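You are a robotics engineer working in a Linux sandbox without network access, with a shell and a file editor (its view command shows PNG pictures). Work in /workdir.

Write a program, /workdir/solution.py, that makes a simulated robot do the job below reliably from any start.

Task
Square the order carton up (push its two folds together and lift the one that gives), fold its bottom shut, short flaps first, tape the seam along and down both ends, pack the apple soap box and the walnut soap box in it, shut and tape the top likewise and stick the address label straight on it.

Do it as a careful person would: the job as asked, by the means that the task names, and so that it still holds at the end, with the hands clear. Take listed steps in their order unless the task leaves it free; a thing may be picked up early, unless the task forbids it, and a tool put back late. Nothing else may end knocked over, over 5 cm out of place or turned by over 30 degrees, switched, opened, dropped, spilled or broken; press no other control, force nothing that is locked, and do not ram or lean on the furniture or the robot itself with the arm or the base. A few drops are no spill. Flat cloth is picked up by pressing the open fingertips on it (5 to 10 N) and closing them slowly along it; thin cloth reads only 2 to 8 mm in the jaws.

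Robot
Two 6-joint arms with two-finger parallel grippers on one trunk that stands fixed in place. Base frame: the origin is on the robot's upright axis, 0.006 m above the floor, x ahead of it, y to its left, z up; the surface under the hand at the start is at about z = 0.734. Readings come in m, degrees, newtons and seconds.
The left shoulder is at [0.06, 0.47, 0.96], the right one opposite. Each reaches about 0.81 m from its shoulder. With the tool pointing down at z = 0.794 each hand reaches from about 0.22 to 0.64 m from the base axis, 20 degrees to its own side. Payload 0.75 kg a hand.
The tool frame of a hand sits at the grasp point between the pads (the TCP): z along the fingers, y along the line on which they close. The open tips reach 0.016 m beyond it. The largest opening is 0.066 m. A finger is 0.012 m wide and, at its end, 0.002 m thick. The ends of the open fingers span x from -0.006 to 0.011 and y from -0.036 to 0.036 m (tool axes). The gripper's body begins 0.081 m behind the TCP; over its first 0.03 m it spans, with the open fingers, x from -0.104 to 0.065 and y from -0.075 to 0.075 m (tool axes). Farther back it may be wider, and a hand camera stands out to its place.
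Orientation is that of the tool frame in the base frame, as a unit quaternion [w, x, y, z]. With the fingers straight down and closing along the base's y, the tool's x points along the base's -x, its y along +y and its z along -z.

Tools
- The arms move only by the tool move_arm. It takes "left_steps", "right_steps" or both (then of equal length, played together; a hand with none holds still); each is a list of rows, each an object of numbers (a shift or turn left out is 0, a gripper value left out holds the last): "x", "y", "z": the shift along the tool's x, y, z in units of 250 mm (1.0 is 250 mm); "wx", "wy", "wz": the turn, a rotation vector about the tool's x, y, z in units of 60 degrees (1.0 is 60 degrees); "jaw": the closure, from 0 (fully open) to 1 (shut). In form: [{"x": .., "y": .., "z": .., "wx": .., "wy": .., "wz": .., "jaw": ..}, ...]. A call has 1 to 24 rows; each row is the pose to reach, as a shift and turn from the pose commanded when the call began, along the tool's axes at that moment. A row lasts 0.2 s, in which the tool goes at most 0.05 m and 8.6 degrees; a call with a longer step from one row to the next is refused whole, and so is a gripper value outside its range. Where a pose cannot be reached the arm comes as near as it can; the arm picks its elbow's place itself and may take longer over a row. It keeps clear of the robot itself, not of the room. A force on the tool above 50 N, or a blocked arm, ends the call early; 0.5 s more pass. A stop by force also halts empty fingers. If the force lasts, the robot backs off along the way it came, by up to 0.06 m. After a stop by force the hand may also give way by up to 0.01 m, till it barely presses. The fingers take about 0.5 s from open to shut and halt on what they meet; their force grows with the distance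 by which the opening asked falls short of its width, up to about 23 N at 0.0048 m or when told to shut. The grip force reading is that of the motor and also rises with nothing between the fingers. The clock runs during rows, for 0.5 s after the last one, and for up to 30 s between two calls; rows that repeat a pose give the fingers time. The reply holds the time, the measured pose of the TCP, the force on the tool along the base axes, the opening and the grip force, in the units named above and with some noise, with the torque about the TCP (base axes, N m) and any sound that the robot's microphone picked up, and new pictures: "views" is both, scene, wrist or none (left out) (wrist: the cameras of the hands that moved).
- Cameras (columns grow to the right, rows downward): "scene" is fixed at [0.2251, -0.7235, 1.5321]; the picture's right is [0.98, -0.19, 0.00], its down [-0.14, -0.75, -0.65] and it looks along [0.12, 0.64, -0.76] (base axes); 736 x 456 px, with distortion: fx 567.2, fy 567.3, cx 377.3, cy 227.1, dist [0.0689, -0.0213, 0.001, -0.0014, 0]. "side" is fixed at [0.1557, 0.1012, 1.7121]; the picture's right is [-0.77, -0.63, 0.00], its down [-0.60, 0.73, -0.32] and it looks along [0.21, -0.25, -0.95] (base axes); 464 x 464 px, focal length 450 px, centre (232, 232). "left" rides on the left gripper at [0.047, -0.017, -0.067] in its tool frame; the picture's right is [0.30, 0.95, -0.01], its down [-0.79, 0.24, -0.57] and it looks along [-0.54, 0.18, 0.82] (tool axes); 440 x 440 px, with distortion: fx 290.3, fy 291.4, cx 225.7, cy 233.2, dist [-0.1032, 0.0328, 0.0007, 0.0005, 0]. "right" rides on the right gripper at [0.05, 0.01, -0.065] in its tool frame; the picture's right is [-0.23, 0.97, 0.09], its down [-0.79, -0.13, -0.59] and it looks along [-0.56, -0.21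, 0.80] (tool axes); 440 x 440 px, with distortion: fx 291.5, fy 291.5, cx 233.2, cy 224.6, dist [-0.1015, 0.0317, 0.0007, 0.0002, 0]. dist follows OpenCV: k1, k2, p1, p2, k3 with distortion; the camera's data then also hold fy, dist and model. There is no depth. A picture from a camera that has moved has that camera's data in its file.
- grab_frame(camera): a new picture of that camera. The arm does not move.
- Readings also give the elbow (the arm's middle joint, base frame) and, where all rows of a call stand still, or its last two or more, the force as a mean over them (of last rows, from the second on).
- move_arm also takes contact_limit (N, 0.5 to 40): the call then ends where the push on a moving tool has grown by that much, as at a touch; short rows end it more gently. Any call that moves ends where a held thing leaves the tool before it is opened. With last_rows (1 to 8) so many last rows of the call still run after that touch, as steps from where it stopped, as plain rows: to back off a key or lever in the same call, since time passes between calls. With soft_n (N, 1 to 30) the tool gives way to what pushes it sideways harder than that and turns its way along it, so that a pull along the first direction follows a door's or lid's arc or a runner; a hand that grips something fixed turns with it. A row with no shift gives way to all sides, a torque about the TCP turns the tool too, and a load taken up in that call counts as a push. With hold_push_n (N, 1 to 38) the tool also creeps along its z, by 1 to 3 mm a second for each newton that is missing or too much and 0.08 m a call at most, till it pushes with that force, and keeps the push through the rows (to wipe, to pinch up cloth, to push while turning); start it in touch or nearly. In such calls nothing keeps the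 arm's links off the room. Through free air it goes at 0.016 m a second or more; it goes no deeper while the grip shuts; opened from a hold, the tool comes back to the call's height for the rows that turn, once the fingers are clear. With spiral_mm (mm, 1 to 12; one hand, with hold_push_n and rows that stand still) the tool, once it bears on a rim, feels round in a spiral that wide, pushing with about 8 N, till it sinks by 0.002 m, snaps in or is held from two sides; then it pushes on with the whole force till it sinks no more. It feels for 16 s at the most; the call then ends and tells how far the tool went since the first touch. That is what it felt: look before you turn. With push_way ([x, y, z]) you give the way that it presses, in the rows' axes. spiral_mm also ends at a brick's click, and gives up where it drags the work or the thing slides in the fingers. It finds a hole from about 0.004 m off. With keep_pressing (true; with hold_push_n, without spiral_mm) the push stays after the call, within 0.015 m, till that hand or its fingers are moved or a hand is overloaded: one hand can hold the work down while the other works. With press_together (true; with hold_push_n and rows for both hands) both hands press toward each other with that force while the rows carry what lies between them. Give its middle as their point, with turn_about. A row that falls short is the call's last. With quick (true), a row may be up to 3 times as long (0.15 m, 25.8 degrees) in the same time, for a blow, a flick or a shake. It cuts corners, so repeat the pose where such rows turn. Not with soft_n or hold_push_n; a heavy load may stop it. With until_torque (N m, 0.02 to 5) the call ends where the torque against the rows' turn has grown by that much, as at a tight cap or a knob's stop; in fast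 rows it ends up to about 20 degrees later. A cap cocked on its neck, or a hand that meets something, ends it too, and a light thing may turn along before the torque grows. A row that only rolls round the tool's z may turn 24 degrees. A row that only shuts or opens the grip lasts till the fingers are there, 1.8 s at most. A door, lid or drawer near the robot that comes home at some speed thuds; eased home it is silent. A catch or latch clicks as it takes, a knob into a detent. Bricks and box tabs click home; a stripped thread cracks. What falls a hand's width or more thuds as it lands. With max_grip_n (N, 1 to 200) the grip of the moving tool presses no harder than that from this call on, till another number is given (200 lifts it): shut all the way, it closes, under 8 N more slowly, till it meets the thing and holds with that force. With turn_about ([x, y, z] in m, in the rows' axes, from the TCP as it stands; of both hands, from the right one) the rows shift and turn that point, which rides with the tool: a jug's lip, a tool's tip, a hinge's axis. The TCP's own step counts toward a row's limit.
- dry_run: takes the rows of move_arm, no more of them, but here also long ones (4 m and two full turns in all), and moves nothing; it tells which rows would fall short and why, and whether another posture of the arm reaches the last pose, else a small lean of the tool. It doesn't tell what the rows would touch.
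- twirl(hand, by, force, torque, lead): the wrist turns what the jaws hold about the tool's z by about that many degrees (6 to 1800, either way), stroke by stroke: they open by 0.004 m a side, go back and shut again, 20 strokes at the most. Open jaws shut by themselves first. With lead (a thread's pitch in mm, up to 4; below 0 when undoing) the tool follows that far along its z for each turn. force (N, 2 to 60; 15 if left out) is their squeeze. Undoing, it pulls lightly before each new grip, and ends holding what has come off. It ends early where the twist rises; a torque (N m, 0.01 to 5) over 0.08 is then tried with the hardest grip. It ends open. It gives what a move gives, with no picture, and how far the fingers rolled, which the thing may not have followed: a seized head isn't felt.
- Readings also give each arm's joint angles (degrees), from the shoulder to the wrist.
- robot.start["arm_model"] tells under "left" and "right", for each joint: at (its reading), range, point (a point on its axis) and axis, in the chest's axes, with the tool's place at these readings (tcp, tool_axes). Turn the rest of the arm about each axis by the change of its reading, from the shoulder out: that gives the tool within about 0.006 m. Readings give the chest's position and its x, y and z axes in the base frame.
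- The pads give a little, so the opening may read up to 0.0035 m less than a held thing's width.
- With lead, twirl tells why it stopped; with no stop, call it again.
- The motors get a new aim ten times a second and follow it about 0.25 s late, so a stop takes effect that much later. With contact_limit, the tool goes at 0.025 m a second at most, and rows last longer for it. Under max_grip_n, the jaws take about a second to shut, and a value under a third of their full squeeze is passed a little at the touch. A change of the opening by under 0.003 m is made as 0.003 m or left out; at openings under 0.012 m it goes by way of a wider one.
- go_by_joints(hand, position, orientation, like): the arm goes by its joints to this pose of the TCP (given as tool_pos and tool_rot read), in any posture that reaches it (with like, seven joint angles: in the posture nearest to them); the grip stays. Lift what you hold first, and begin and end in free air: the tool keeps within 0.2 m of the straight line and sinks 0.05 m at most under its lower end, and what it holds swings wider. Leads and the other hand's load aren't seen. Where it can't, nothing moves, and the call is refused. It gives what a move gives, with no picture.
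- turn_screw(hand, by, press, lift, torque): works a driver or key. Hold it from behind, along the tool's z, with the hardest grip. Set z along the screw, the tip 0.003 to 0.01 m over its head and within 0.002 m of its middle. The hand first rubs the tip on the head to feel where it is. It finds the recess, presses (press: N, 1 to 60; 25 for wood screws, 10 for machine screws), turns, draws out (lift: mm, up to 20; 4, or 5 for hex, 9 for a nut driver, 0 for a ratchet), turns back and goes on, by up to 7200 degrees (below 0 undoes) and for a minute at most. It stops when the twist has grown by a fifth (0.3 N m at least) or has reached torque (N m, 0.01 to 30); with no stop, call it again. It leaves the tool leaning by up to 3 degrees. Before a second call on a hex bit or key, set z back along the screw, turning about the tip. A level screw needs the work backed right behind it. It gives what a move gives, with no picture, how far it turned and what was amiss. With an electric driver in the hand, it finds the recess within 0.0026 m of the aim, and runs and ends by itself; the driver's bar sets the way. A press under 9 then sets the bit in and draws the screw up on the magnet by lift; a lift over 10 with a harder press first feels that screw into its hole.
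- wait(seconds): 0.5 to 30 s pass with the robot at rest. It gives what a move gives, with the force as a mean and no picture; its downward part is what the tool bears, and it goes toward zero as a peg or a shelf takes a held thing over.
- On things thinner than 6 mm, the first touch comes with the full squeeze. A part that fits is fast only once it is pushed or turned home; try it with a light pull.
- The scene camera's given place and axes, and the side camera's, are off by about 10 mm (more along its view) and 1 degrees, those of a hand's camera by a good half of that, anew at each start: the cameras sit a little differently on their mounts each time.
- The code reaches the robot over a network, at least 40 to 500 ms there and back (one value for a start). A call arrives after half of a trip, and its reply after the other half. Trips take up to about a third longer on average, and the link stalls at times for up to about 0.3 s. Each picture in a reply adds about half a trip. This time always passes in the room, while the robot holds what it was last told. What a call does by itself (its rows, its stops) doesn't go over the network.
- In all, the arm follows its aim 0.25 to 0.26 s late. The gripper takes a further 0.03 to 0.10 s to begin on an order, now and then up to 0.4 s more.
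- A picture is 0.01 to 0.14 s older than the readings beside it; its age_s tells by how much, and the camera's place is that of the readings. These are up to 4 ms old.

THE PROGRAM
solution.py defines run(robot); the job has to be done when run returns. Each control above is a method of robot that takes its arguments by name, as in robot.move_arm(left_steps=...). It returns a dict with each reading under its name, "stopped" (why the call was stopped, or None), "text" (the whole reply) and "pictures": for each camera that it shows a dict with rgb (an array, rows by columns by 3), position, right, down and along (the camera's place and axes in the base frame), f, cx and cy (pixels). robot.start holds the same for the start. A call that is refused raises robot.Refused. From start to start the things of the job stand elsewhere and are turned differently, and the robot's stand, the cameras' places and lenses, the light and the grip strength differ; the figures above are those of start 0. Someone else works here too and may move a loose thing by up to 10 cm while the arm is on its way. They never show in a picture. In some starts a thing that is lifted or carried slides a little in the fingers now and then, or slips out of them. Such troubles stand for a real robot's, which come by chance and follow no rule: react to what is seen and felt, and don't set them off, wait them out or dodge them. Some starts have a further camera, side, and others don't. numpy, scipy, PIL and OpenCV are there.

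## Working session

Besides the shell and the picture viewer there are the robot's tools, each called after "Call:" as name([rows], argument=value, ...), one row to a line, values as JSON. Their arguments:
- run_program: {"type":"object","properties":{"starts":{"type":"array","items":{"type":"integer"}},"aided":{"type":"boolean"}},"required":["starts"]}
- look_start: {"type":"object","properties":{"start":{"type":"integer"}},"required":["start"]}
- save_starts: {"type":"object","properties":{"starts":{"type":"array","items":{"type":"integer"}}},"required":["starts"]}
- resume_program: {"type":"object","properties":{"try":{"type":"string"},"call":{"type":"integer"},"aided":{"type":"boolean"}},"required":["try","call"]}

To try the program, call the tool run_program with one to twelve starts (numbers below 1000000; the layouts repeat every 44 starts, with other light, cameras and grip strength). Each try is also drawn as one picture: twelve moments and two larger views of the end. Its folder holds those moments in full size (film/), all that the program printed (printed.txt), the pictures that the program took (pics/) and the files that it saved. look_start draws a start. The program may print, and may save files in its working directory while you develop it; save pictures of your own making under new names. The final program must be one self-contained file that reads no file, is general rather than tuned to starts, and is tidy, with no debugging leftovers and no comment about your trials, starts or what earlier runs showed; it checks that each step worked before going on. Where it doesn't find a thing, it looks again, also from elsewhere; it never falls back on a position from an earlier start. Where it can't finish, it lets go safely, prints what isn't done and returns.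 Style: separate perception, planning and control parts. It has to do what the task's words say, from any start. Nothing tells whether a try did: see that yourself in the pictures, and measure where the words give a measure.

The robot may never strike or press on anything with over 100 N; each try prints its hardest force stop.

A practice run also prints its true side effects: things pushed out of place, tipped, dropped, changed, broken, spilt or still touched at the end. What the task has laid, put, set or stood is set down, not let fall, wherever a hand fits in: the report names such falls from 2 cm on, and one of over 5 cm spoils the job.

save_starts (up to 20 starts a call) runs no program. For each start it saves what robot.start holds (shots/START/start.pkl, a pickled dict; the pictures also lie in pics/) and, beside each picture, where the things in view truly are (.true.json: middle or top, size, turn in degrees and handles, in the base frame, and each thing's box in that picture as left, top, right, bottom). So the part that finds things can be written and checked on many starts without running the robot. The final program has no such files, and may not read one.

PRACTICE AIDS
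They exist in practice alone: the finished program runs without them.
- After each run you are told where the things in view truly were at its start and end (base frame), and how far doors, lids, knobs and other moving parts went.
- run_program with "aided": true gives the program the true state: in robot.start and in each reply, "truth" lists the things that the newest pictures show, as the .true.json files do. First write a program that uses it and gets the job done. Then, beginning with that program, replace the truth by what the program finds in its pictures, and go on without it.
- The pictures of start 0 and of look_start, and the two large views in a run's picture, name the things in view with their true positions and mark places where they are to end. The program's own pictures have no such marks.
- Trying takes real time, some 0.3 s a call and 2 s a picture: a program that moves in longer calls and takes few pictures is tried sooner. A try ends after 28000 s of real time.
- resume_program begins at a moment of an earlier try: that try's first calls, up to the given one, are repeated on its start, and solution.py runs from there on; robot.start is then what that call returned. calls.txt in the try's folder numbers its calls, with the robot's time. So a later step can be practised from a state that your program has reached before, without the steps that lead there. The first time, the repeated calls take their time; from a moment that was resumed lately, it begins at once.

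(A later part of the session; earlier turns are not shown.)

```bash
cd /workdir && cat src/66_skills2.py
```

```text
def wall_for(hand, carton, walls):
    """Of two opposite walls, the one on this hand's side."""
    return max(walls, key=lambda wall: carton.walls()[wall, 1, 1] * Arm(hand).sign)


def handling(carton, styles, goal, turn=0, height=0.0):
    """The open fingertips squeeze the end walls and bring the carton to the goal: along the table, or else lifted to a
    height and turned over about the line between them.

    A hand's style is the slant of the line through its two fingertips, and its tilt about that line at the start and
    at the end; tilted by more than some 15 degrees, fingertips still push, but don't grip.
    Phases: squeeze; lift; turn; set down; off.
    """
    slack = 0.0
    if isinstance(carton, LyingCarton):  # the squeeze brings leaning walls upright
        slack, carton = 0.8 * WIDTH * abs(cos(carton.corner)), carton.changed(corner=90)
    middle, place, axis, solids, grips = carton.middle[:3, 3], goal.middle[:3, 3], seam_of(carton)[1], carton.solids(), []
    wanted = (0.1 + goal.table - np.array([middle[2], place[2]])).clip(0, (0.018, 0.012) if turn else (0.027, 0))
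    raised = wanted @ [UP, UP @ rotation(axis, turn)]  # off the middle of the wall, where the hand would be too near the table
    for hand, (slant, *tilts) in styles.items():
        wall = shifted(carton.walls()[wall_for(hand, carton, SHORT)], raised)
        grips.append((wall @ pose(-0.004 * Y, spin(1, np.radians(slant)) @ axes(Y, X)), tilts))
    swivel = azimuth(seam_of(goal)[1]) - azimuth(axis)

    def key(part, above=0.0, clear=0.0, high=0.0):
        turned_over = about(middle, UP, part * swivel) @ about(middle, axis, part * turn)
        lift = carton.table + max(above - solids.at(turned_over).corners()[..., 2].min(), high - middle[2])
        moved, T = shifted(turned_over, part * (place - middle) * [1, 1, 0] + lift * UP), []
        for grip, tilts in grips:
            tilt = np.interp(part, (0, 1), tilts)
            T.append(moved @ backed(backed(grip, clear + 0.007 * abs(sin(tilt))) @ pose(R=spin(1, np.radians(tilt))), TIP))
        return dict(T=T, force=[(moved @ grip)[:3, 2] * (0 if clear else 12 if turn else 9) for grip, _ in grips], work=solids.at(moved))

    cost = goal.cost + height + sum((first ** 2 + last ** 2) / 3000 + 0.3 * abs(sin(slant)) for slant, first, last in styles.values())
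    motion = Motion(styles, gap=0.056 if turn else OPEN, **key(0, clear=0.025 + slack), cost=cost)
    motion.to(**key(0, clear=0.003), step=0.01).to(**key(0), rows=6).to(rows=2).then()
    above = 0.025 * bool(turn)
    motion.to(**key(0, above), step=0.005).then()
    for part in np.linspace(0, 1, abs(turn) // 20 + 3):
        motion.to(**key(part, above, high=height), step=0.01, turn=4 if turn else 2.5)
    motion.then().to(**key(1, above), step=0.01).to(**key(1, 0.001), step=0.004).then()
    return motion.to(**key(1, clear=0.002), rows=6).to(**key(1, clear=0.025), step=0.012)


LIFTING = dict(make=handling, styles=list(product((0, 40, 140, 180, 220, 320), (-9, 9), (-9, 9))), height=(0.15, 0.21))
PUSHING = dict(make=handling, styles=[(slant, way * first, way * last) for slant, way in product((0, 30, 150, 180, 210, 330), (1, -1))
                                      for first, last in product((12, 33, 52), repeat=2)])


def folding(carton, styles, flaps):
    """Each hand lays its outer pad on one of two opposite flaps, and they fold them in together.

    The short flaps are pressed far into the carton, so that they spring back to level. A hand's style is its roll,
    its lean outward and along the crease, and its place along the crease. Phases: down; fold; ease off.
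    """
    short = flaps == SHORT
    hinges = {hand: carton.hinges()[wall_for(hand, carton, flaps)] for hand in styles}
    gap = 0.034

    def key(angle, hard=1.0, clear=0.0, above=0.0):
        T, forces = [], []
        for hand, (roll, lean, sideways, along) in styles.items():
            crease, inward, _, hinge = hinges[hand][:3].T
            crease = crease * np.sign(crease @ Y) * -Arm(hand).sign
            bend = max(angle, min(carton.flaps[wall_for(hand, carton, flaps)], 85))
            push = cos(bend) * inward - sin(bend) * UP
            lever = np.interp(bend, (100, 140), (0.05, 0.037)) if short else 0.052
            spot = hinge + along * crease + lever * (cos(bend) * UP + sin(bend) * inward) - (0.003 + clear) * push + above * UP
            R = rotation(np.cross(UP, crease), sideways) @ axes(leaning(-inward, np.interp(bend, (100, 140), (lean, 2))), roll * inward)
            T.append(tool_at(spot, R, -roll * gap / 2))
            forces.append(hard * (0.2 if short else 0.33) / lever * (push - crease * cos(bend) * along / (WIDTH / 2 - 0.7 * lever * sin(bend))))
        return dict(T=T, force=forces, gap=gap, work=carton.folded(flaps, max(angle, min(*carton.flaps[list(flaps)], 85))).solids())

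    cost = sum(0.01 * (lean + abs(sideways)) + 15 * along for _, lean, sideways, along in styles.values())
    motion = Motion(styles, **key(0, 0, 0.012, 0.05), cost=cost)
    motion.to(**key(0, 0, 0.012), step=0.012).then().to(**key(0, 0), rows=3).to(**key(10), rows=5)
    for angle in range(20, 101 if short else 91, 10):
        motion.to(**key(angle), rows=2)
    if short:
        gap = 0.016
        for angle in (110, 125, 140, 152):
            motion.to(**key(angle), rows=3)
    motion.then()
    for angle, hard in ((135, 0.6), (115, 0.3), (90, 0)) if short else ((70, 0.4), (52, 0)):
        motion.to(**key(angle, hard), rows=3)
    return motion.by(0.06 * UP)


FOLDING = {SHORT: dict(make=folding, flaps=[SHORT], styles=list(product((1, -1), (20, 28), (0, -8, 8), [0]))),
           LONG: dict(make=folding, flaps=[LONG], styles=list(product((1, -1), (15, 30, 42), (0, 15, 30), (0.025, 0.045))))}


def seam_of(carton):
    """The middle of the shut carton's top, and the way along its seam to the left."""
    return carton.middle[:3, 3] + (HEIGHT + CARD) / 2 * UP, carton.T[:3, 0] * np.sign(carton.T[1, 0])


def holding(carton, along, aside, lean, swing, roll):
    """The left fingertips press the carton's top down: astride the seam, or aside from it. Phases: on; off."""
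    top, ahead = seam_of(carton)
    out = rotation(UP, -swing) @ ahead
    touch = tool_at(top + along * ahead + aside * np.cross(ahead, UP) + 0.007 * UP, axes(leaning(out, lean), roll * np.cross(out, UP)))
    motion = Motion("left", shifted(touch, (0.03 if aside else 0.075) * UP), 0.034 if aside else OPEN, carton.folded().solids(), cost=0.005 * lean)
    for angle in () if aside else (48, 60, 75):
        motion.to(shifted(touch, 0.058 * cos(angle) * UP), 2 * (WIDTH / 2 - 0.058 * sin(angle)), -10 * UP * (angle > 50), step=0.008, rows=3)
    motion.to(touch, 0.034, step=0.008).to(force=-(10 if aside else 13) * UP, rows=4).then()
    return motion.to(force=0, rows=3).by(0.04 * UP, step=0.012)


HOLDING_ASTRIDE = dict(make=holding, along=[0.065], aside=[0], lean=(25, 37), swing=[0], roll=(1, -1))
HOLDING_ASIDE = dict(make=holding, along=(0, 0.03, 0.06), aside=[0.06], lean=(30, 40), swing=(70, 90, 110), roll=(1, -1))


def taking_gun(gun, held):
    """Phases: down to the handle; up."""
    grasp = gun.T @ held.grip
    motion = Motion("right", shifted(grasp, 0.07 * UP), OPEN, gun.solids()[:3], cost=0.1 * abs(held.yaw - 42))
    return motion.to(grasp, gap=0.05, step=0.012).then().by(0.1 * UP, gap=0, step=0.008, carry=True)


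def laying_gun(gun, held):
    """Phases: down onto the table; up without it."""
    grasp = gun.T @ held.grip
    motion = Motion("right", shifted(grasp, 0.07 * UP), 0, cost=gun.cost + 0.1 * abs(held.yaw - 42))
    motion.load["right"] = held.solids().grown(-0.008)
    return motion.to(shifted(grasp, 0.015 * UP), step=0.012).to(grasp, step=0.004).then().by(0.07 * UP, gap=0.05, step=0.012)


def taping(carton, held, first, last, pull=1.2):
    """The roller starts on one end wall, goes up it, along the seam and down the other end wall, where the tape is cut.

    The handle's slope (from level and ahead) goes from first to last; pull is the force that unwinds the tape. The arm
    is so soft that the roller would leap over the edges, were it not eased off there.
    Phases: onto the wall; up it; along a part of the seam; to its end and over the edge; down; cut; off.
    """
    (top, ahead), end, grip, solids = seam_of(carton), LENGTH / 2 + CARD, held.grip, carton.folded().solids()
    depth = 0.045 if carton.below else 0.052  # the top's tape stops short of the bottom's

    def key(along, down, facing, slope, press=0.0, drag=pull, clear=0.0):
        def direction(degrees):
            return cos(degrees) * ahead + sin(degrees) * UP

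        R = axes(np.cross(UP, ahead), direction(slope + 90))
        gun = pose(top + along * ahead - down * UP + (0.0125 + clear) * direction(facing) - R @ Gun.roller, R)
        return dict(T=gun @ grip, force=drag * direction(facing - 90) - press * direction(facing), work=solids)

    motion = Motion("right", gap=0, **key(-end, depth, 180, first, 0, 0, 0.03), cost=0.1 * (abs(first - 90) + abs(last - 28)))
    motion.load["right"] = held.solids()
    motion.to(**key(-end, depth, 180, first, 0, 0), step=0.008).to(**key(-end, depth, 180, first, 4, 0), rows=5).to(rows=2).then()
    motion.to(**key(-end, 0.012, 180, first, 4), step=0.006).to(**key(-end, 0.003, 180, first, 1.5), rows=5)
    motion.to(**key(-end, 0, 135, first, 0.7), rows=5).then().to(**key(-end, 0, 90, first, 3), rows=4)
    motion.to(**key(0.012 - end, 0, 90, first, 6), rows=4).to(**key(-0.02, 0, 90, 85, 6), step=0.008).then()
    for part in np.arange(1, 9) / 8:
        motion.to(**key(-0.02 + part * (end + 0.005), 0, 90, 85 + part * (last - 85), 5.5 - part), rows=3)
    motion.to(**key(end, 0, 90, last, 2), rows=5).to(**key(end, 0, 45, last, 1), rows=4).then()
    motion.to(**key(end, 0.003, 0, last, 0.5), rows=5).to(**key(end, 0.012, 0, last, 2), rows=4)
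    motion.to(**key(end, 0.022, 0, last, 4.5), rows=4).to(**key(end, depth, 0, last, 4.5), step=0.006).then()
    for slope in (35, 42, 49, 56):
        motion.to(**key(end, depth, 0, slope, 4.5, 0), turn=2)
    return motion.then().to(**key(end, depth, 0, 56, 0, 0, 0.022), step=0.005).by(0.06 * UP)


TAPING = dict(make=taping, first=(90, 84), last=(28, 34))
PACKING_GRIP = pose((-0.024, 0, 0.027), axes(leaning(X, 12), -Y))  # high and near one end, so that the hand has room in the carton
PACKING_LOAD = Soap(0, 0, 0, 0).solids().at(inverse(PACKING_GRIP))


def taking_soap(soap, hand, end):
    """Phases: down to the soap; up."""
    grasp = soap.moved((0, 0), end).T @ PACKING_GRIP
    motion = Motion(hand, shifted(grasp, 0.05 * UP), OPEN, soap.solids())
    return motion.to(grasp, step=0.012).then().by(0.05 * UP, gap=0, step=0.01, carry=True)


def packing(carton, hand, slot, side, tilt, entry):
    """The hand leans across the carton and sets the soap down beside its middle. Phases: down; out."""
    ahead = seam_of(carton)[1]
    across = np.cross(UP, ahead)

    def key(tilt, above):
        T = pose(R=rotation(across, tilt) @ axes(leaning(side * across, 30), side * np.cross(across, UP)))
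        soap = PACKING_LOAD.at(T)
        low = np.r_[soap.T[0, :2, 3], soap.corners()[..., 2].min()]
        return shifted(T, carton.place + 0.031 * slot * ahead - 0.021 * side * across + (1.3 * CARD + above) * UP - low)

    way = [key(entry * -Arm(hand).sign, HEIGHT + FLAP + 0.015), key(-tilt * slot, 0.085), key(-tilt * slot, 0)]
    motion = Motion(hand, way[0], 0, cost=0.04 * tilt + 0.005 * entry)
    motion.load[hand] = PACKING_LOAD.grown(-0.01)
    motion.to(way[1], step=0.012, turn=4).to(way[2], step=0.007).then()
    return motion.to(way[1], OPEN, step=0.01).to(way[0], step=0.015)


TAKING_SOAP = dict(make=taking_soap, hand=["left"], end=(0, 180))
PACKING = dict(make=packing, side=(1, -1), tilt=(6, 14), entry=(0, 15, 30))


PINCH = 0.014  # how much of the label's length is between the fingers
SAG = 12  # by how many degrees it hangs down from them


def label_grip(swing, roll):
    """The tool's pose on the label, in a frame at the pinched end whose y runs along the label and whose z is its face."""
    return tool_at((0.03 * sin(swing), PINCH - 0.004 * abs(sin(swing)), 0), axes(heading(90 + swing), roll * UP))


def taking_label(feeder, hand, bend, swing, roll):
    """The fingers come round the label's free end, which they bend up as they shut. Phases: in; up."""
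    front = pose((0, Feeder.label_front, Feeder.top + 0.001))
    pinch = feeder.T @ about(apply(front, (PINCH + 0.002) * Y), X, -bend) @ front @ label_grip(swing, roll)
    motion = Motion(hand, shifted(pinch, -0.025 * feeder.T[:3, 1]), 0.04, feeder.solids()[:1], cost=0.03 * bend + 0.01 * abs(swing))
    motion.to(pinch, step=0.006).then().by(0.03 * UP + 0.006 * feeder.T[:3, 1], gap=0, step=0.005)
    return motion.by(0.035 * UP + 0.018 * feeder.T[:3, 1], step=0.005).by(0.05 * UP, step=0.008)


def laying_label(carton, hand, grip, way, bend):
    """The label's free end comes down first, and the rest is lowered after it. Phases: down; fingers off."""
    top, ahead = seam_of(carton)

    def key(height):
        span = np.sqrt(Label.length ** 2 - min(1.1 * height, Label.length * sin(bend + SAG)) ** 2)
        return pose(top - way * ahead * (span - Label.length / 2) + height * UP, axes(UP, way * ahead) @ rotation(X, -bend)) @ grip

    motion = Motion(hand, key(0.125), 0, carton.solids(), cost=0.02 * abs(bend - 40))
    for height in (0.085, 0.07, 0.055, 0.04, 0.028):
        motion.to(key(height), step=0.005)
    motion.then().by(0.004 * UP, gap=0.016, rows=4)
    return motion.to(backed(motion.keys[-1].T[0], 0.04), step=0.005).by(0.04 * UP)


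def pressing(carton, hand, spots, lean, toward, roll):
    """The fingertips dab the top to either side of the seam, at spots (along it, apart). Phases: all but lifting off; off."""
    top, ahead = seam_of(carton)
    R = axes(leaning(toward * ahead, lean), roll * np.cross(ahead, UP))
    motion = Motion(hand, tool_at(top + spots[0][0] * ahead + 0.05 * UP, R), spots[0][1], carton.solids(), cost=0.03 * abs(lean - 22))
    for k, (along, gap) in enumerate(spots):
        motion.to(tool_at(top + along * ahead + 0.012 * UP, R), gap, step=0.012).by(-0.01 * UP, rows=2).to(force=-7 * UP, rows=3).to(rows=2)
        if k == len(spots) - 1:
            motion.then()
        motion.by(0.008 * UP, force=0, rows=3)
    return motion.by(0.04 * UP)


TAKING_LABEL = dict(make=taking_label, hand=["left"], bend=(20, 27, 35, 50), swing=(-75, -50, -25, 0, 25), roll=(1, -1))
LAYING_LABEL = dict(make=laying_label, hand=["left"], way=(1, -1), bend=(30, 40, 50))
PRESSING = dict(make=pressing, lean=(5, 22, 32), toward=(1, -1), roll=(1, -1))


def flipped(carton):
    return Carton(carton.x, carton.y, carton.yaw, carton.table).changed(below=90.0, corner=180 - carton.corner)


def flipping_in_place(carton, **how):
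    return handling(carton, goal=flipped(carton), **how)


class Station:
    """A place for the carton at which certain motions can be done. It lies round about x, y and the seam's azimuth."""

    def __init__(self, x, y, azimuth, *skills):
        self.usual, self.skills = np.array([x, y, azimuth]), skills

    def cost(self, planner, carton, skills=None):
        total = 0.0
        for skill in skills or self.skills:
            motion = planner.best(planner.options("carton", carton, **skill), ("carton", *HANDS))
            if not motion:
                return np.inf
            total += motion.cost
        return total

    def find(self, planner, carton, after, way):
        """The best place to which the carton can be brought this way; after is its shape from then on."""
        offsets = np.array(list(product(spread(0.1, 0.025), spread(0.075, 0.025), spread(16, 8))))
        goals = [after.changed(x=x, y=y, yaw=yaw) for x, y, yaw in self.usual + offsets]
        furniture, costs, found = planner.furniture(["carton"]), np.linalg.norm(offsets / (0.06, 0.04, 14), axis=1), []
        for k, goal in enumerate(goals):
            room, inside = goal.solids().clearance(furniture, 0.05), planner.on_table(goal.walls()[:, :3, 3])
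            aside = np.cross(unit(seam_of(goal)[1] + seam_of(carton)[1]), goal.place - carton.place) @ UP * (after is carton)
            costs[k] += np.inf if room < 0.012 or inside < -0.025 else 30 * (0.05 - room) + 60 * max(0.025 - inside, 0) + 30 * abs(aside)
        for k in np.argsort(costs)[:45]:
            if len(found) < 3 and costs[k] < np.inf:
                cost = self.cost(planner, goals[k])
                cost += cost < np.inf and self.cost(planner, carton, [dict(way, goal=[goals[k]])])
                D("  station", goals[k].place[:2], goals[k].yaw, costs[k], cost if cost < np.inf else WHYST(self, planner, carton, goals[k], way))  #D
                found += [(costs[k] + 0.5 * cost, k)] * int(cost < np.inf)
        if not found:
            raise Trouble("no place to work on the carton")
        return goals[min(found)[1]]


FOLDING_STATION = Station(0.39, -0.05, 112, FOLDING[SHORT])
TAPING_STATION = Station(0.42, -0.095, 138, dict(TAPING, held=[HeldGun(49)], first=[90], last=[28]), HOLDING_ASTRIDE, HOLDING_ASIDE)
SHUTTING_STATION = Station(*TAPING_STATION.usual, *TAPING_STATION.skills, FOLDING[LONG])
FLIPPING_STATION = Station(0.39, -0.055, 100, dict(LIFTING, make=flipping_in_place, turn=(180, -180)))
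PACKING_STATION = Station(0.37, -0.02, 108, *(dict(PACKING, hand=["left"], slot=[slot]) for slot in (-1, 1)))
```

```bash
cd /workdir && cat src/85_steps.py src/90_run.py
```

```text
class Job(Worker):
    """The steps of the job. Each looks, plans, acts and checks what came of it."""

    nudged = np.zeros(3)  # how far the tape gun has been pushed aside
    gun_home = held = None  # where it lay, and how it sits in the hand
    pinch = None  # how the fingers sit on the label

    def steps(self):
        return [("find the things", self.survey),
                ("make room", self.make_room),
                ("square the carton up", self.square),
                ("stand it bottom up", self.stand_up),
                ("fold the bottom's short flaps", partial(self.fold, SHORT)),
                ("shut and tape the bottom", self.shut),
                ("put the tape gun back", self.put_gun_back),
                ("turn the carton over", self.turn_over),
                ("pack the apple soap box", partial(self.pack, "apple", -1)),
                ("pack the walnut soap box", partial(self.pack, "walnut", 1)),
                ("fold the top's short flaps", partial(self.fold, SHORT)),
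                ("shut and tape the top", self.shut),
                ("put the tape gun back", self.put_gun_back),
                ("take the label", self.take_label),
                ("lay the label on the carton", self.lay_label),
                ("press the label on", self.press_label)]

    def move_soap(self, name, goals):
        motion = self.reach(f"move the {name} soap", name, moving_soap, hand=HANDS, side=(1, -1), lean=(0, 20, 40), tilt=(0, 10),
                            goal=goals, height=(0.025, 0.045, 0.09))
        hand, = motion.hands
        self.arms.play(motion, 0)
        D("grip", self.arms.grip(hand, 10))  #D
        self.arms.play(motion, 1)
        ST(hand)  #D
        self.arms.release(hand)
        self.arms.play(motion, 2)
        self.things[name] = motion.choice["goal"]
        self.track(name, hand)
        self.park(hand)

    def nudge_gun(self, zones):
        gun, right = self.things["gun"], self.things["carton"].yaw
        ways = [far * heading(right + turn) for far in np.arange(0.02, 0.15, 0.02) for turn in (0, -30, 30)]
        ways = [way for way in ways if room_from(gun.moved(way), zones) > 0.02 and self.planner.on_table(gun.place + way) > 0.05]
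        self.park("left")
        motion = self.reach("push the tape gun aside", "gun", nudging, lean=(20, 10), roll=(1, -1), way=ways)
        self.arms.play(motion)
        gun = self.things["gun"]
        self.things["gun"] = gun.moved(motion.choice["way"])
        self.nudged = self.nudged + self.track("gun", "right").place - gun.place

    def clear_away(self, motions):
        """Put the loose things aside that are in the way of these motions."""
        zones = [self.planner.swept(motion) for motion in motions]
        if room_from(self.things["gun"], zones) < 0.008:
            self.nudge_gun(zones)
        for name in sorted(Soap.tints, key=lambda name: -self.things[name].y):
            if room_from(self.things[name], zones) < 0.02:
                self.park(*HANDS)
                spots = np.array(list(product(np.arange(0.26, 0.62, 0.04), np.arange(0.0, 0.44, 0.04))))
                near = [spots[np.linalg.norm(spots - Arm(hand).shoulder[:2], axis=1) < 0.56] for hand in HANDS]
                self.move_soap(name, [place for spots in near for place in free_places(self.planner, name, zones, spots)])

    def make_room(self):
        for _ in range(4):
            goal, motions = squaring_plan(self.planner, self.things["carton"])
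            D("goal", goal.place, [m.cost for m in motions])  #D
            self.clear_away(motions)
            if len(motions) == 1:
                return
            motion = self.reach("slide the carton", "carton", sliding, goal=[goal], **SLIDING_CHOICES)
            self.arms.play(motion)
            self.track("carton", *motion.hands, x=goal.x, y=goal.y, yaw=goal.yaw)

    def square(self):
        raised = 0.0
        for _ in range(7):
            carton = self.things["carton"]
            if carton.corner > 66:
                return
            flat = carton.corner < 14
            choices = dict(SQUARING_CHOICES, until=[60], raised=[raised]) if flat else SQUARING_CHOICES
            motion = self.reach("square the carton up", "carton", squaring, **choices)
            self.arms.play(motion, 0)
            self.arms.true_up(["right"], 0.0008)
            ST()  #D
            self.arms.play(motion, 1)
            ST(); self.look(*HANDS); TR()  #D
            wider = self.arms.spread()
            D("wider", wider)  #D
            if flat and abs(wider) > 0.013:
                raised += 0.002 * np.sign(wider)
                self.arms.play(motion, 1, 0, back=True)
                self.track("carton", *HANDS)
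                continue
            self.arms.play(motion, 2)
            self.arms.wait(2 if flat else 6)
            ST(); self.look(*HANDS); TR()  #D
            self.arms.play(motion, 3)
            self.track("carton", *HANDS, corner=28 if flat else 78)
            TR(); CK("sq%d" % _)  #D
        raise Trouble("the carton doesn't stay open")

    def move_carton(self, station, after, way):
        goal = station.find(self.planner, self.things["carton"], after, way)
        motion = self.reach("move the carton", "carton", goal=[goal], **way)
        for phase in range(4):
            self.arms.play(motion, phase)
            D("  spread", self.arms.spread())  #D
            if self.arms.spread() < -0.02:
                raise Trouble("the carton is not between the hands")
        self.arms.play(motion, 4)
        self.things["carton"] = goal
        self.track("carton", *HANDS)

    def bring(self, station):
        for _ in range(4):
            carton = self.things["carton"]
            if station.cost(self.planner, carton) < np.inf:
                return
            self.move_carton(station, carton, PUSHING)
        raise Trouble("the carton doesn't get to where it is needed")

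    def stand_up(self):
        carton = self.things["carton"]
        if isinstance(carton, LyingCarton):
            self.move_carton(FOLDING_STATION, Carton(0, 0, 0, carton.table), dict(LIFTING, turn=[90]))

    def turn_over(self):
        if not self.things["carton"].below:
            self.bring(FLIPPING_STATION)
            self.move_carton(PACKING_STATION, flipped(self.things["carton"]), dict(LIFTING, turn=(180, -180)))

    def fold(self, flaps):
        station, rest, enough = (FOLDING_STATION, 90, 81) if flaps == SHORT else (SHUTTING_STATION, 54, 42)
        for _ in range(4):
            if self.things["carton"].flaps[list(flaps)].min() > enough:
                return
            self.bring(station)
            motion = self.reach("fold the flaps", "carton", **FOLDING[flaps])
            self.arms.play(motion, 0)
            self.arms.true_up(HANDS)
            self.arms.play(motion, 1)
            self.arms.wait(4)
            ST(); self.look(); TR()  #D
            self.arms.play(motion, 2)
            self.things["carton"] = self.things["carton"].folded(flaps, rest)
            self.things["carton"] = with_flaps_found(self.track("carton", *HANDS), flaps, self.views)
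            D("flaps", self.things["carton"].flaps); TR()  #D
        raise Trouble("the flaps don't stay folded")

    def take_gun(self):
        motion = self.reach("take the tape gun", "gun", taking_gun, held=[HeldGun(lean) for lean in (42, 35, 28, 20)])
        self.arms.play(motion, 0)
        self.arms.true_up(["right"])
        if not 0.016 < self.arms.grip("right") < 0.028:
            raise Trouble("the tape gun's handle is not between the fingers")
        self.gun_home, self.held = self.things.pop("gun"), motion.choice["held"]
        self.arms.carry("right", self.held.solids(), 3.5)
        self.arms.play(motion, 1)

    def measure_gun(self):
        """The left hand looks how the tape gun sits in the right one."""
        held, ahead = self.held.changed(tool=self.arms.pose("right")), seam_of(self.things["carton"])[1]
        for _ in range(3):
            views = [self.look_at("left", apply(held.T, Gun.roll), (0.27, 0.34), 0.15, unit(-ahead - 0.6 * held.T[:3, 2] - 0.7 * UP))] + self.look()
            found = max((refine(other, views, (9, 6, 4, 2, 1.3, 1), y=0.005) for other in turned(held.moved((0, 0), 14), 21, 7)),
                        key=lambda other: evidence(other, views))
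            D("held", found.x, found.y, found.yaw, [np.round(agreement(found, [v]), 2) for v in views], resemblance(found, views)); DRAW("held", views, found)  #D
            if "red tape gun" in PX.fresh: D("  true middle", (apply(inverse(found.T), PX.truth["red tape gun"]["centre"]) * 1e3 - 29 * UP).round())  #D
            if convincing(found, views):
                self.held = found.changed(tool=np.eye(4))
                self.arms.load["right"] = self.held.solids()
                return
        raise Trouble("the tape gun doesn't sit right in the hand")

    def stroke(self, *without):
        strokes = alternatives(carton=[self.things["carton"]], held=[self.held], pull=[1.2], **TAPING)
        return self.planner.choose("tape the seam", strokes, ["carton", *without], margin=0)

    def put_gun_back(self):
        if "gun" in self.things:
            return
        self.park("left")
        homes = [self.gun_home.moved(-part * self.nudged).changed(cost=-5 * part) for part in (1, 0.5, 0)]
        motion = self.planner.choose("put the tape gun back", alternatives(laying_gun, gun=homes, held=[HeldGun(lean) for lean in (42, 35, 28, 20)]))
        self.approach(motion)
        self.arms.true_up(["right"])
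        self.arms.play(motion, 0)
        self.arms.release("right", 0.05)
        self.things["gun"] = motion.choice["gun"]
        self.arms.play(motion, 1)
        self.nudged = self.nudged + self.track("gun", "right").place - self.gun_home.place
        self.park("right")

    def roll(self, stroke, *phases):
        """Play phases of the taping stroke, pulling harder where the roller falls behind."""
        for phase in phases:
            self.arms.heard = ""
            for attempt in range(5):
                motion = taping(**stroke.choice)
                keys = [key for key in motion.keys if key.phase == phase]
                motion.keys = keys[-1:] if attempt else keys
                self.arms.play(motion)
                before, wanted, now = (apply(T @ inverse(self.held.grip), Gun.roller) for T in (keys[-2].T[0], keys[-1].T[0], self.arms.pose("right")))
                behind = (wanted - now) @ unit(wanted - before)
                top, a = seam_of(self.things["carton"]); D("  roller", phase, (np.array([a, UP, np.cross(UP, a)]) @ (now - top) * 1e3).round(), "behind", behind, "pull", stroke.choice["pull"])  #D
                if behind < 0.005:
                    break
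                stroke.choice["pull"] += min(100 * behind, 2)
            else:
                raise Trouble("the tape gun's roller doesn't get on")
            if "snap" in self.arms.heard and phase in (2, 3) or "rip" not in self.arms.heard:
                raise Trouble("the tape doesn't run off in one piece")

    def tape(self):
        """With the gun at the far end, the left hand shuts the flaps; it makes way when the tape holds them."""
        self.approach(self.stroke())
        self.arms.true_up(["right"])
        self.measure_gun()
        astride = self.reach("hold the flaps down", "carton", **HOLDING_ASTRIDE)
        self.arms.play(astride, 0)
        self.things["carton"] = self.things["carton"].folded()
        carton = self.track("carton", "left")
        stroke = self.stroke("left")
        beside = self.planner.keeping_clear(self.planner.swept(stroke, work=False))
        aside = beside.choose("hold the carton", alternatives(carton=[carton], **HOLDING_ASIDE), ["carton", "right"], margin=0)
        self.arms.start(stroke)
        self.arms.play(stroke, 0)
        self.roll(stroke, 1, 2)
        self.look("left"); TR()  #D
        self.arms.play(astride, 1)
        self.approach(aside)
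        self.arms.true_up(["left"])
        self.arms.play(aside, 0)
        self.roll(stroke, 3, 4)
        self.things["carton"] = carton.folded().changed(taped=True)
        self.arms.play(stroke, 5)
        self.arms.play(stroke, 6)
        self.arms.play(aside, 1)

    def shut(self):
        if self.things["carton"].taped:
            return
        self.fold(LONG)
        self.bring(TAPING_STATION)
        self.park("left")
        CK("long%d" % STEP[0])  #D
        self.take_gun()
        self.tape()

    def packed(self, name):
        """Look into the carton from above: does this soap box lie in it?"""
        carton = self.things["carton"]
        view = self.look_at("left", carton.place, (0.3, 0.36), 0.04)
        floor = apply(carton.T, list(product(spread(0.1, 0.01), spread(0.07, 0.01), [0.038])))
        D("  packed", name, view.likeness(floor, Soap.tints[name])[0].sum())  #D
        return view.likeness(floor, Soap.tints[name])[0].sum() > 4

    def pack(self, name, slot):
        self.bring(PACKING_STATION)
        self.park("right")
        motion = self.reach(f"take the {name} soap box", name, **TAKING_SOAP)
        self.arms.play(motion, 0)
        self.arms.true_up(["left"])
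        if not 0.046 < self.arms.grip("left", 12) < 0.059:
            raise Trouble(f"the {name} soap box is not between the fingers")
        self.arms.carry("left", PACKING_LOAD, 1.0)
        self.things.pop(name)
        self.arms.play(motion, 1)
        self.look("left")  #D
        motion = self.reach("reach into the carton", "carton", without=[], hand=["left"], slot=[slot], **PACKING)
        self.arms.play(motion, 0)
        ST("left"); self.look("left"); TR()  #D
        self.arms.release("left")
        self.arms.play(motion, 1)
        self.packed(name)

    def take_label(self):
        self.park("right")
        self.track("carton")
        motion = self.reach("take the label", "feeder", **TAKING_LABEL)
        self.arms.play(motion, 0)
        self.arms.true_up(["left"])
        self.arms.grip("left")
        self.arms.play(motion, 1)
        self.pinch = label_grip(motion.choice["swing"], motion.choice["roll"])
        self.arms.carry("left", Label.local_solids.at(inverse(self.pinch) @ about(0 * X, X, -SAG) @ pose(Label.length / 2 * Y)), 0)

    def measure_label(self, bend):
        """The right hand looks how the label sits in the left one, which holds it at this slope."""
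        tool = self.arms.pose("left")
        T = self.arms.load["left"].at(tool).T[0]
        views = [self.look_at("right", T[:3, 3], (0.2, 0.3), 0.15, unit(-T[:3, 2] - UP))] + self.look()
        label = Label(*T[:2, 3], azimuth(T[:3, 0]), T[2, 3]).changed(slope=bend + SAG)
        label = locate(turned(label, 20, 4), views, (0.02, 0.02), 0.005, table=0.005, slope=6)
        CMP("label", label, views)  #D
        if resemblance(label, views) < 0.4:
            raise Trouble("the label is not in the hand")
        self.pinch = inverse(label.T @ pose(-Label.length / 2 * Y, rotation(X, label.slope - bend))) @ tool

    def lay_label(self):
        """The right hand holds the label's far end down while the left fingers come off its glue."""
        choice = self.reach("lay the label on the carton", "carton", grip=[self.pinch], **LAYING_LABEL).choice
        self.measure_label(choice["bend"])
        carton = self.track("carton", "right")
        motion = laying_label(carton, **dict(choice, grip=self.pinch))
        self.arms.start(motion)
        self.arms.play(motion, 0)
        spots = [(0.045 * choice["way"], 0.04), (0.025 * choice["way"], 0.04)]
        press = self.planner.choose("hold the label down", alternatives(carton=[carton], hand=["right"], spots=[spots], **PRESSING), ["carton"])
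        self.approach(press)
        self.arms.play(press, 0)
        self.arms.carry("left", Boxes(), 0)
        self.arms.play(motion, 1)
        self.arms.play(press, 1)

    def press_label(self):
        self.park("left")
        spots = [(way * along, gap) for way, gap in ((1, 0.018), (-1, 0.052)) for along in spread(0.048, 0.016)]
        self.arms.play(self.reach("press the label on", "carton", hand=["right"], spots=[spots], **PRESSING))
        top, ahead = seam_of(self.things["carton"])
        self.look_at("right", top, (0.24, 0.3), 0.1)
        carton = self.track("carton", "right")
        label = follow(Label(*top[:2], carton.yaw + 90, top[2]), self.views, wide=False)
        CMP("label", label, self.views)  #D
        self.park("right")
        if not convincing(label, self.views) or abs(wrap(label.yaw - carton.yaw, 90)) > 6:
            raise Trouble("the label doesn't lie straight on the carton")


def run(robot):
    job = Job(robot)
    for k, (words, step) in enumerate(job.steps()):
        try:
            step()
        except (Trouble, robot.Refused) as trouble:
            job.let_go()
            print(f"Gave up ({trouble}). Not done:", "; ".join(words for words, _ in job.steps()[k:]))
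            return
    print("The carton is packed, taped and labelled.")
```

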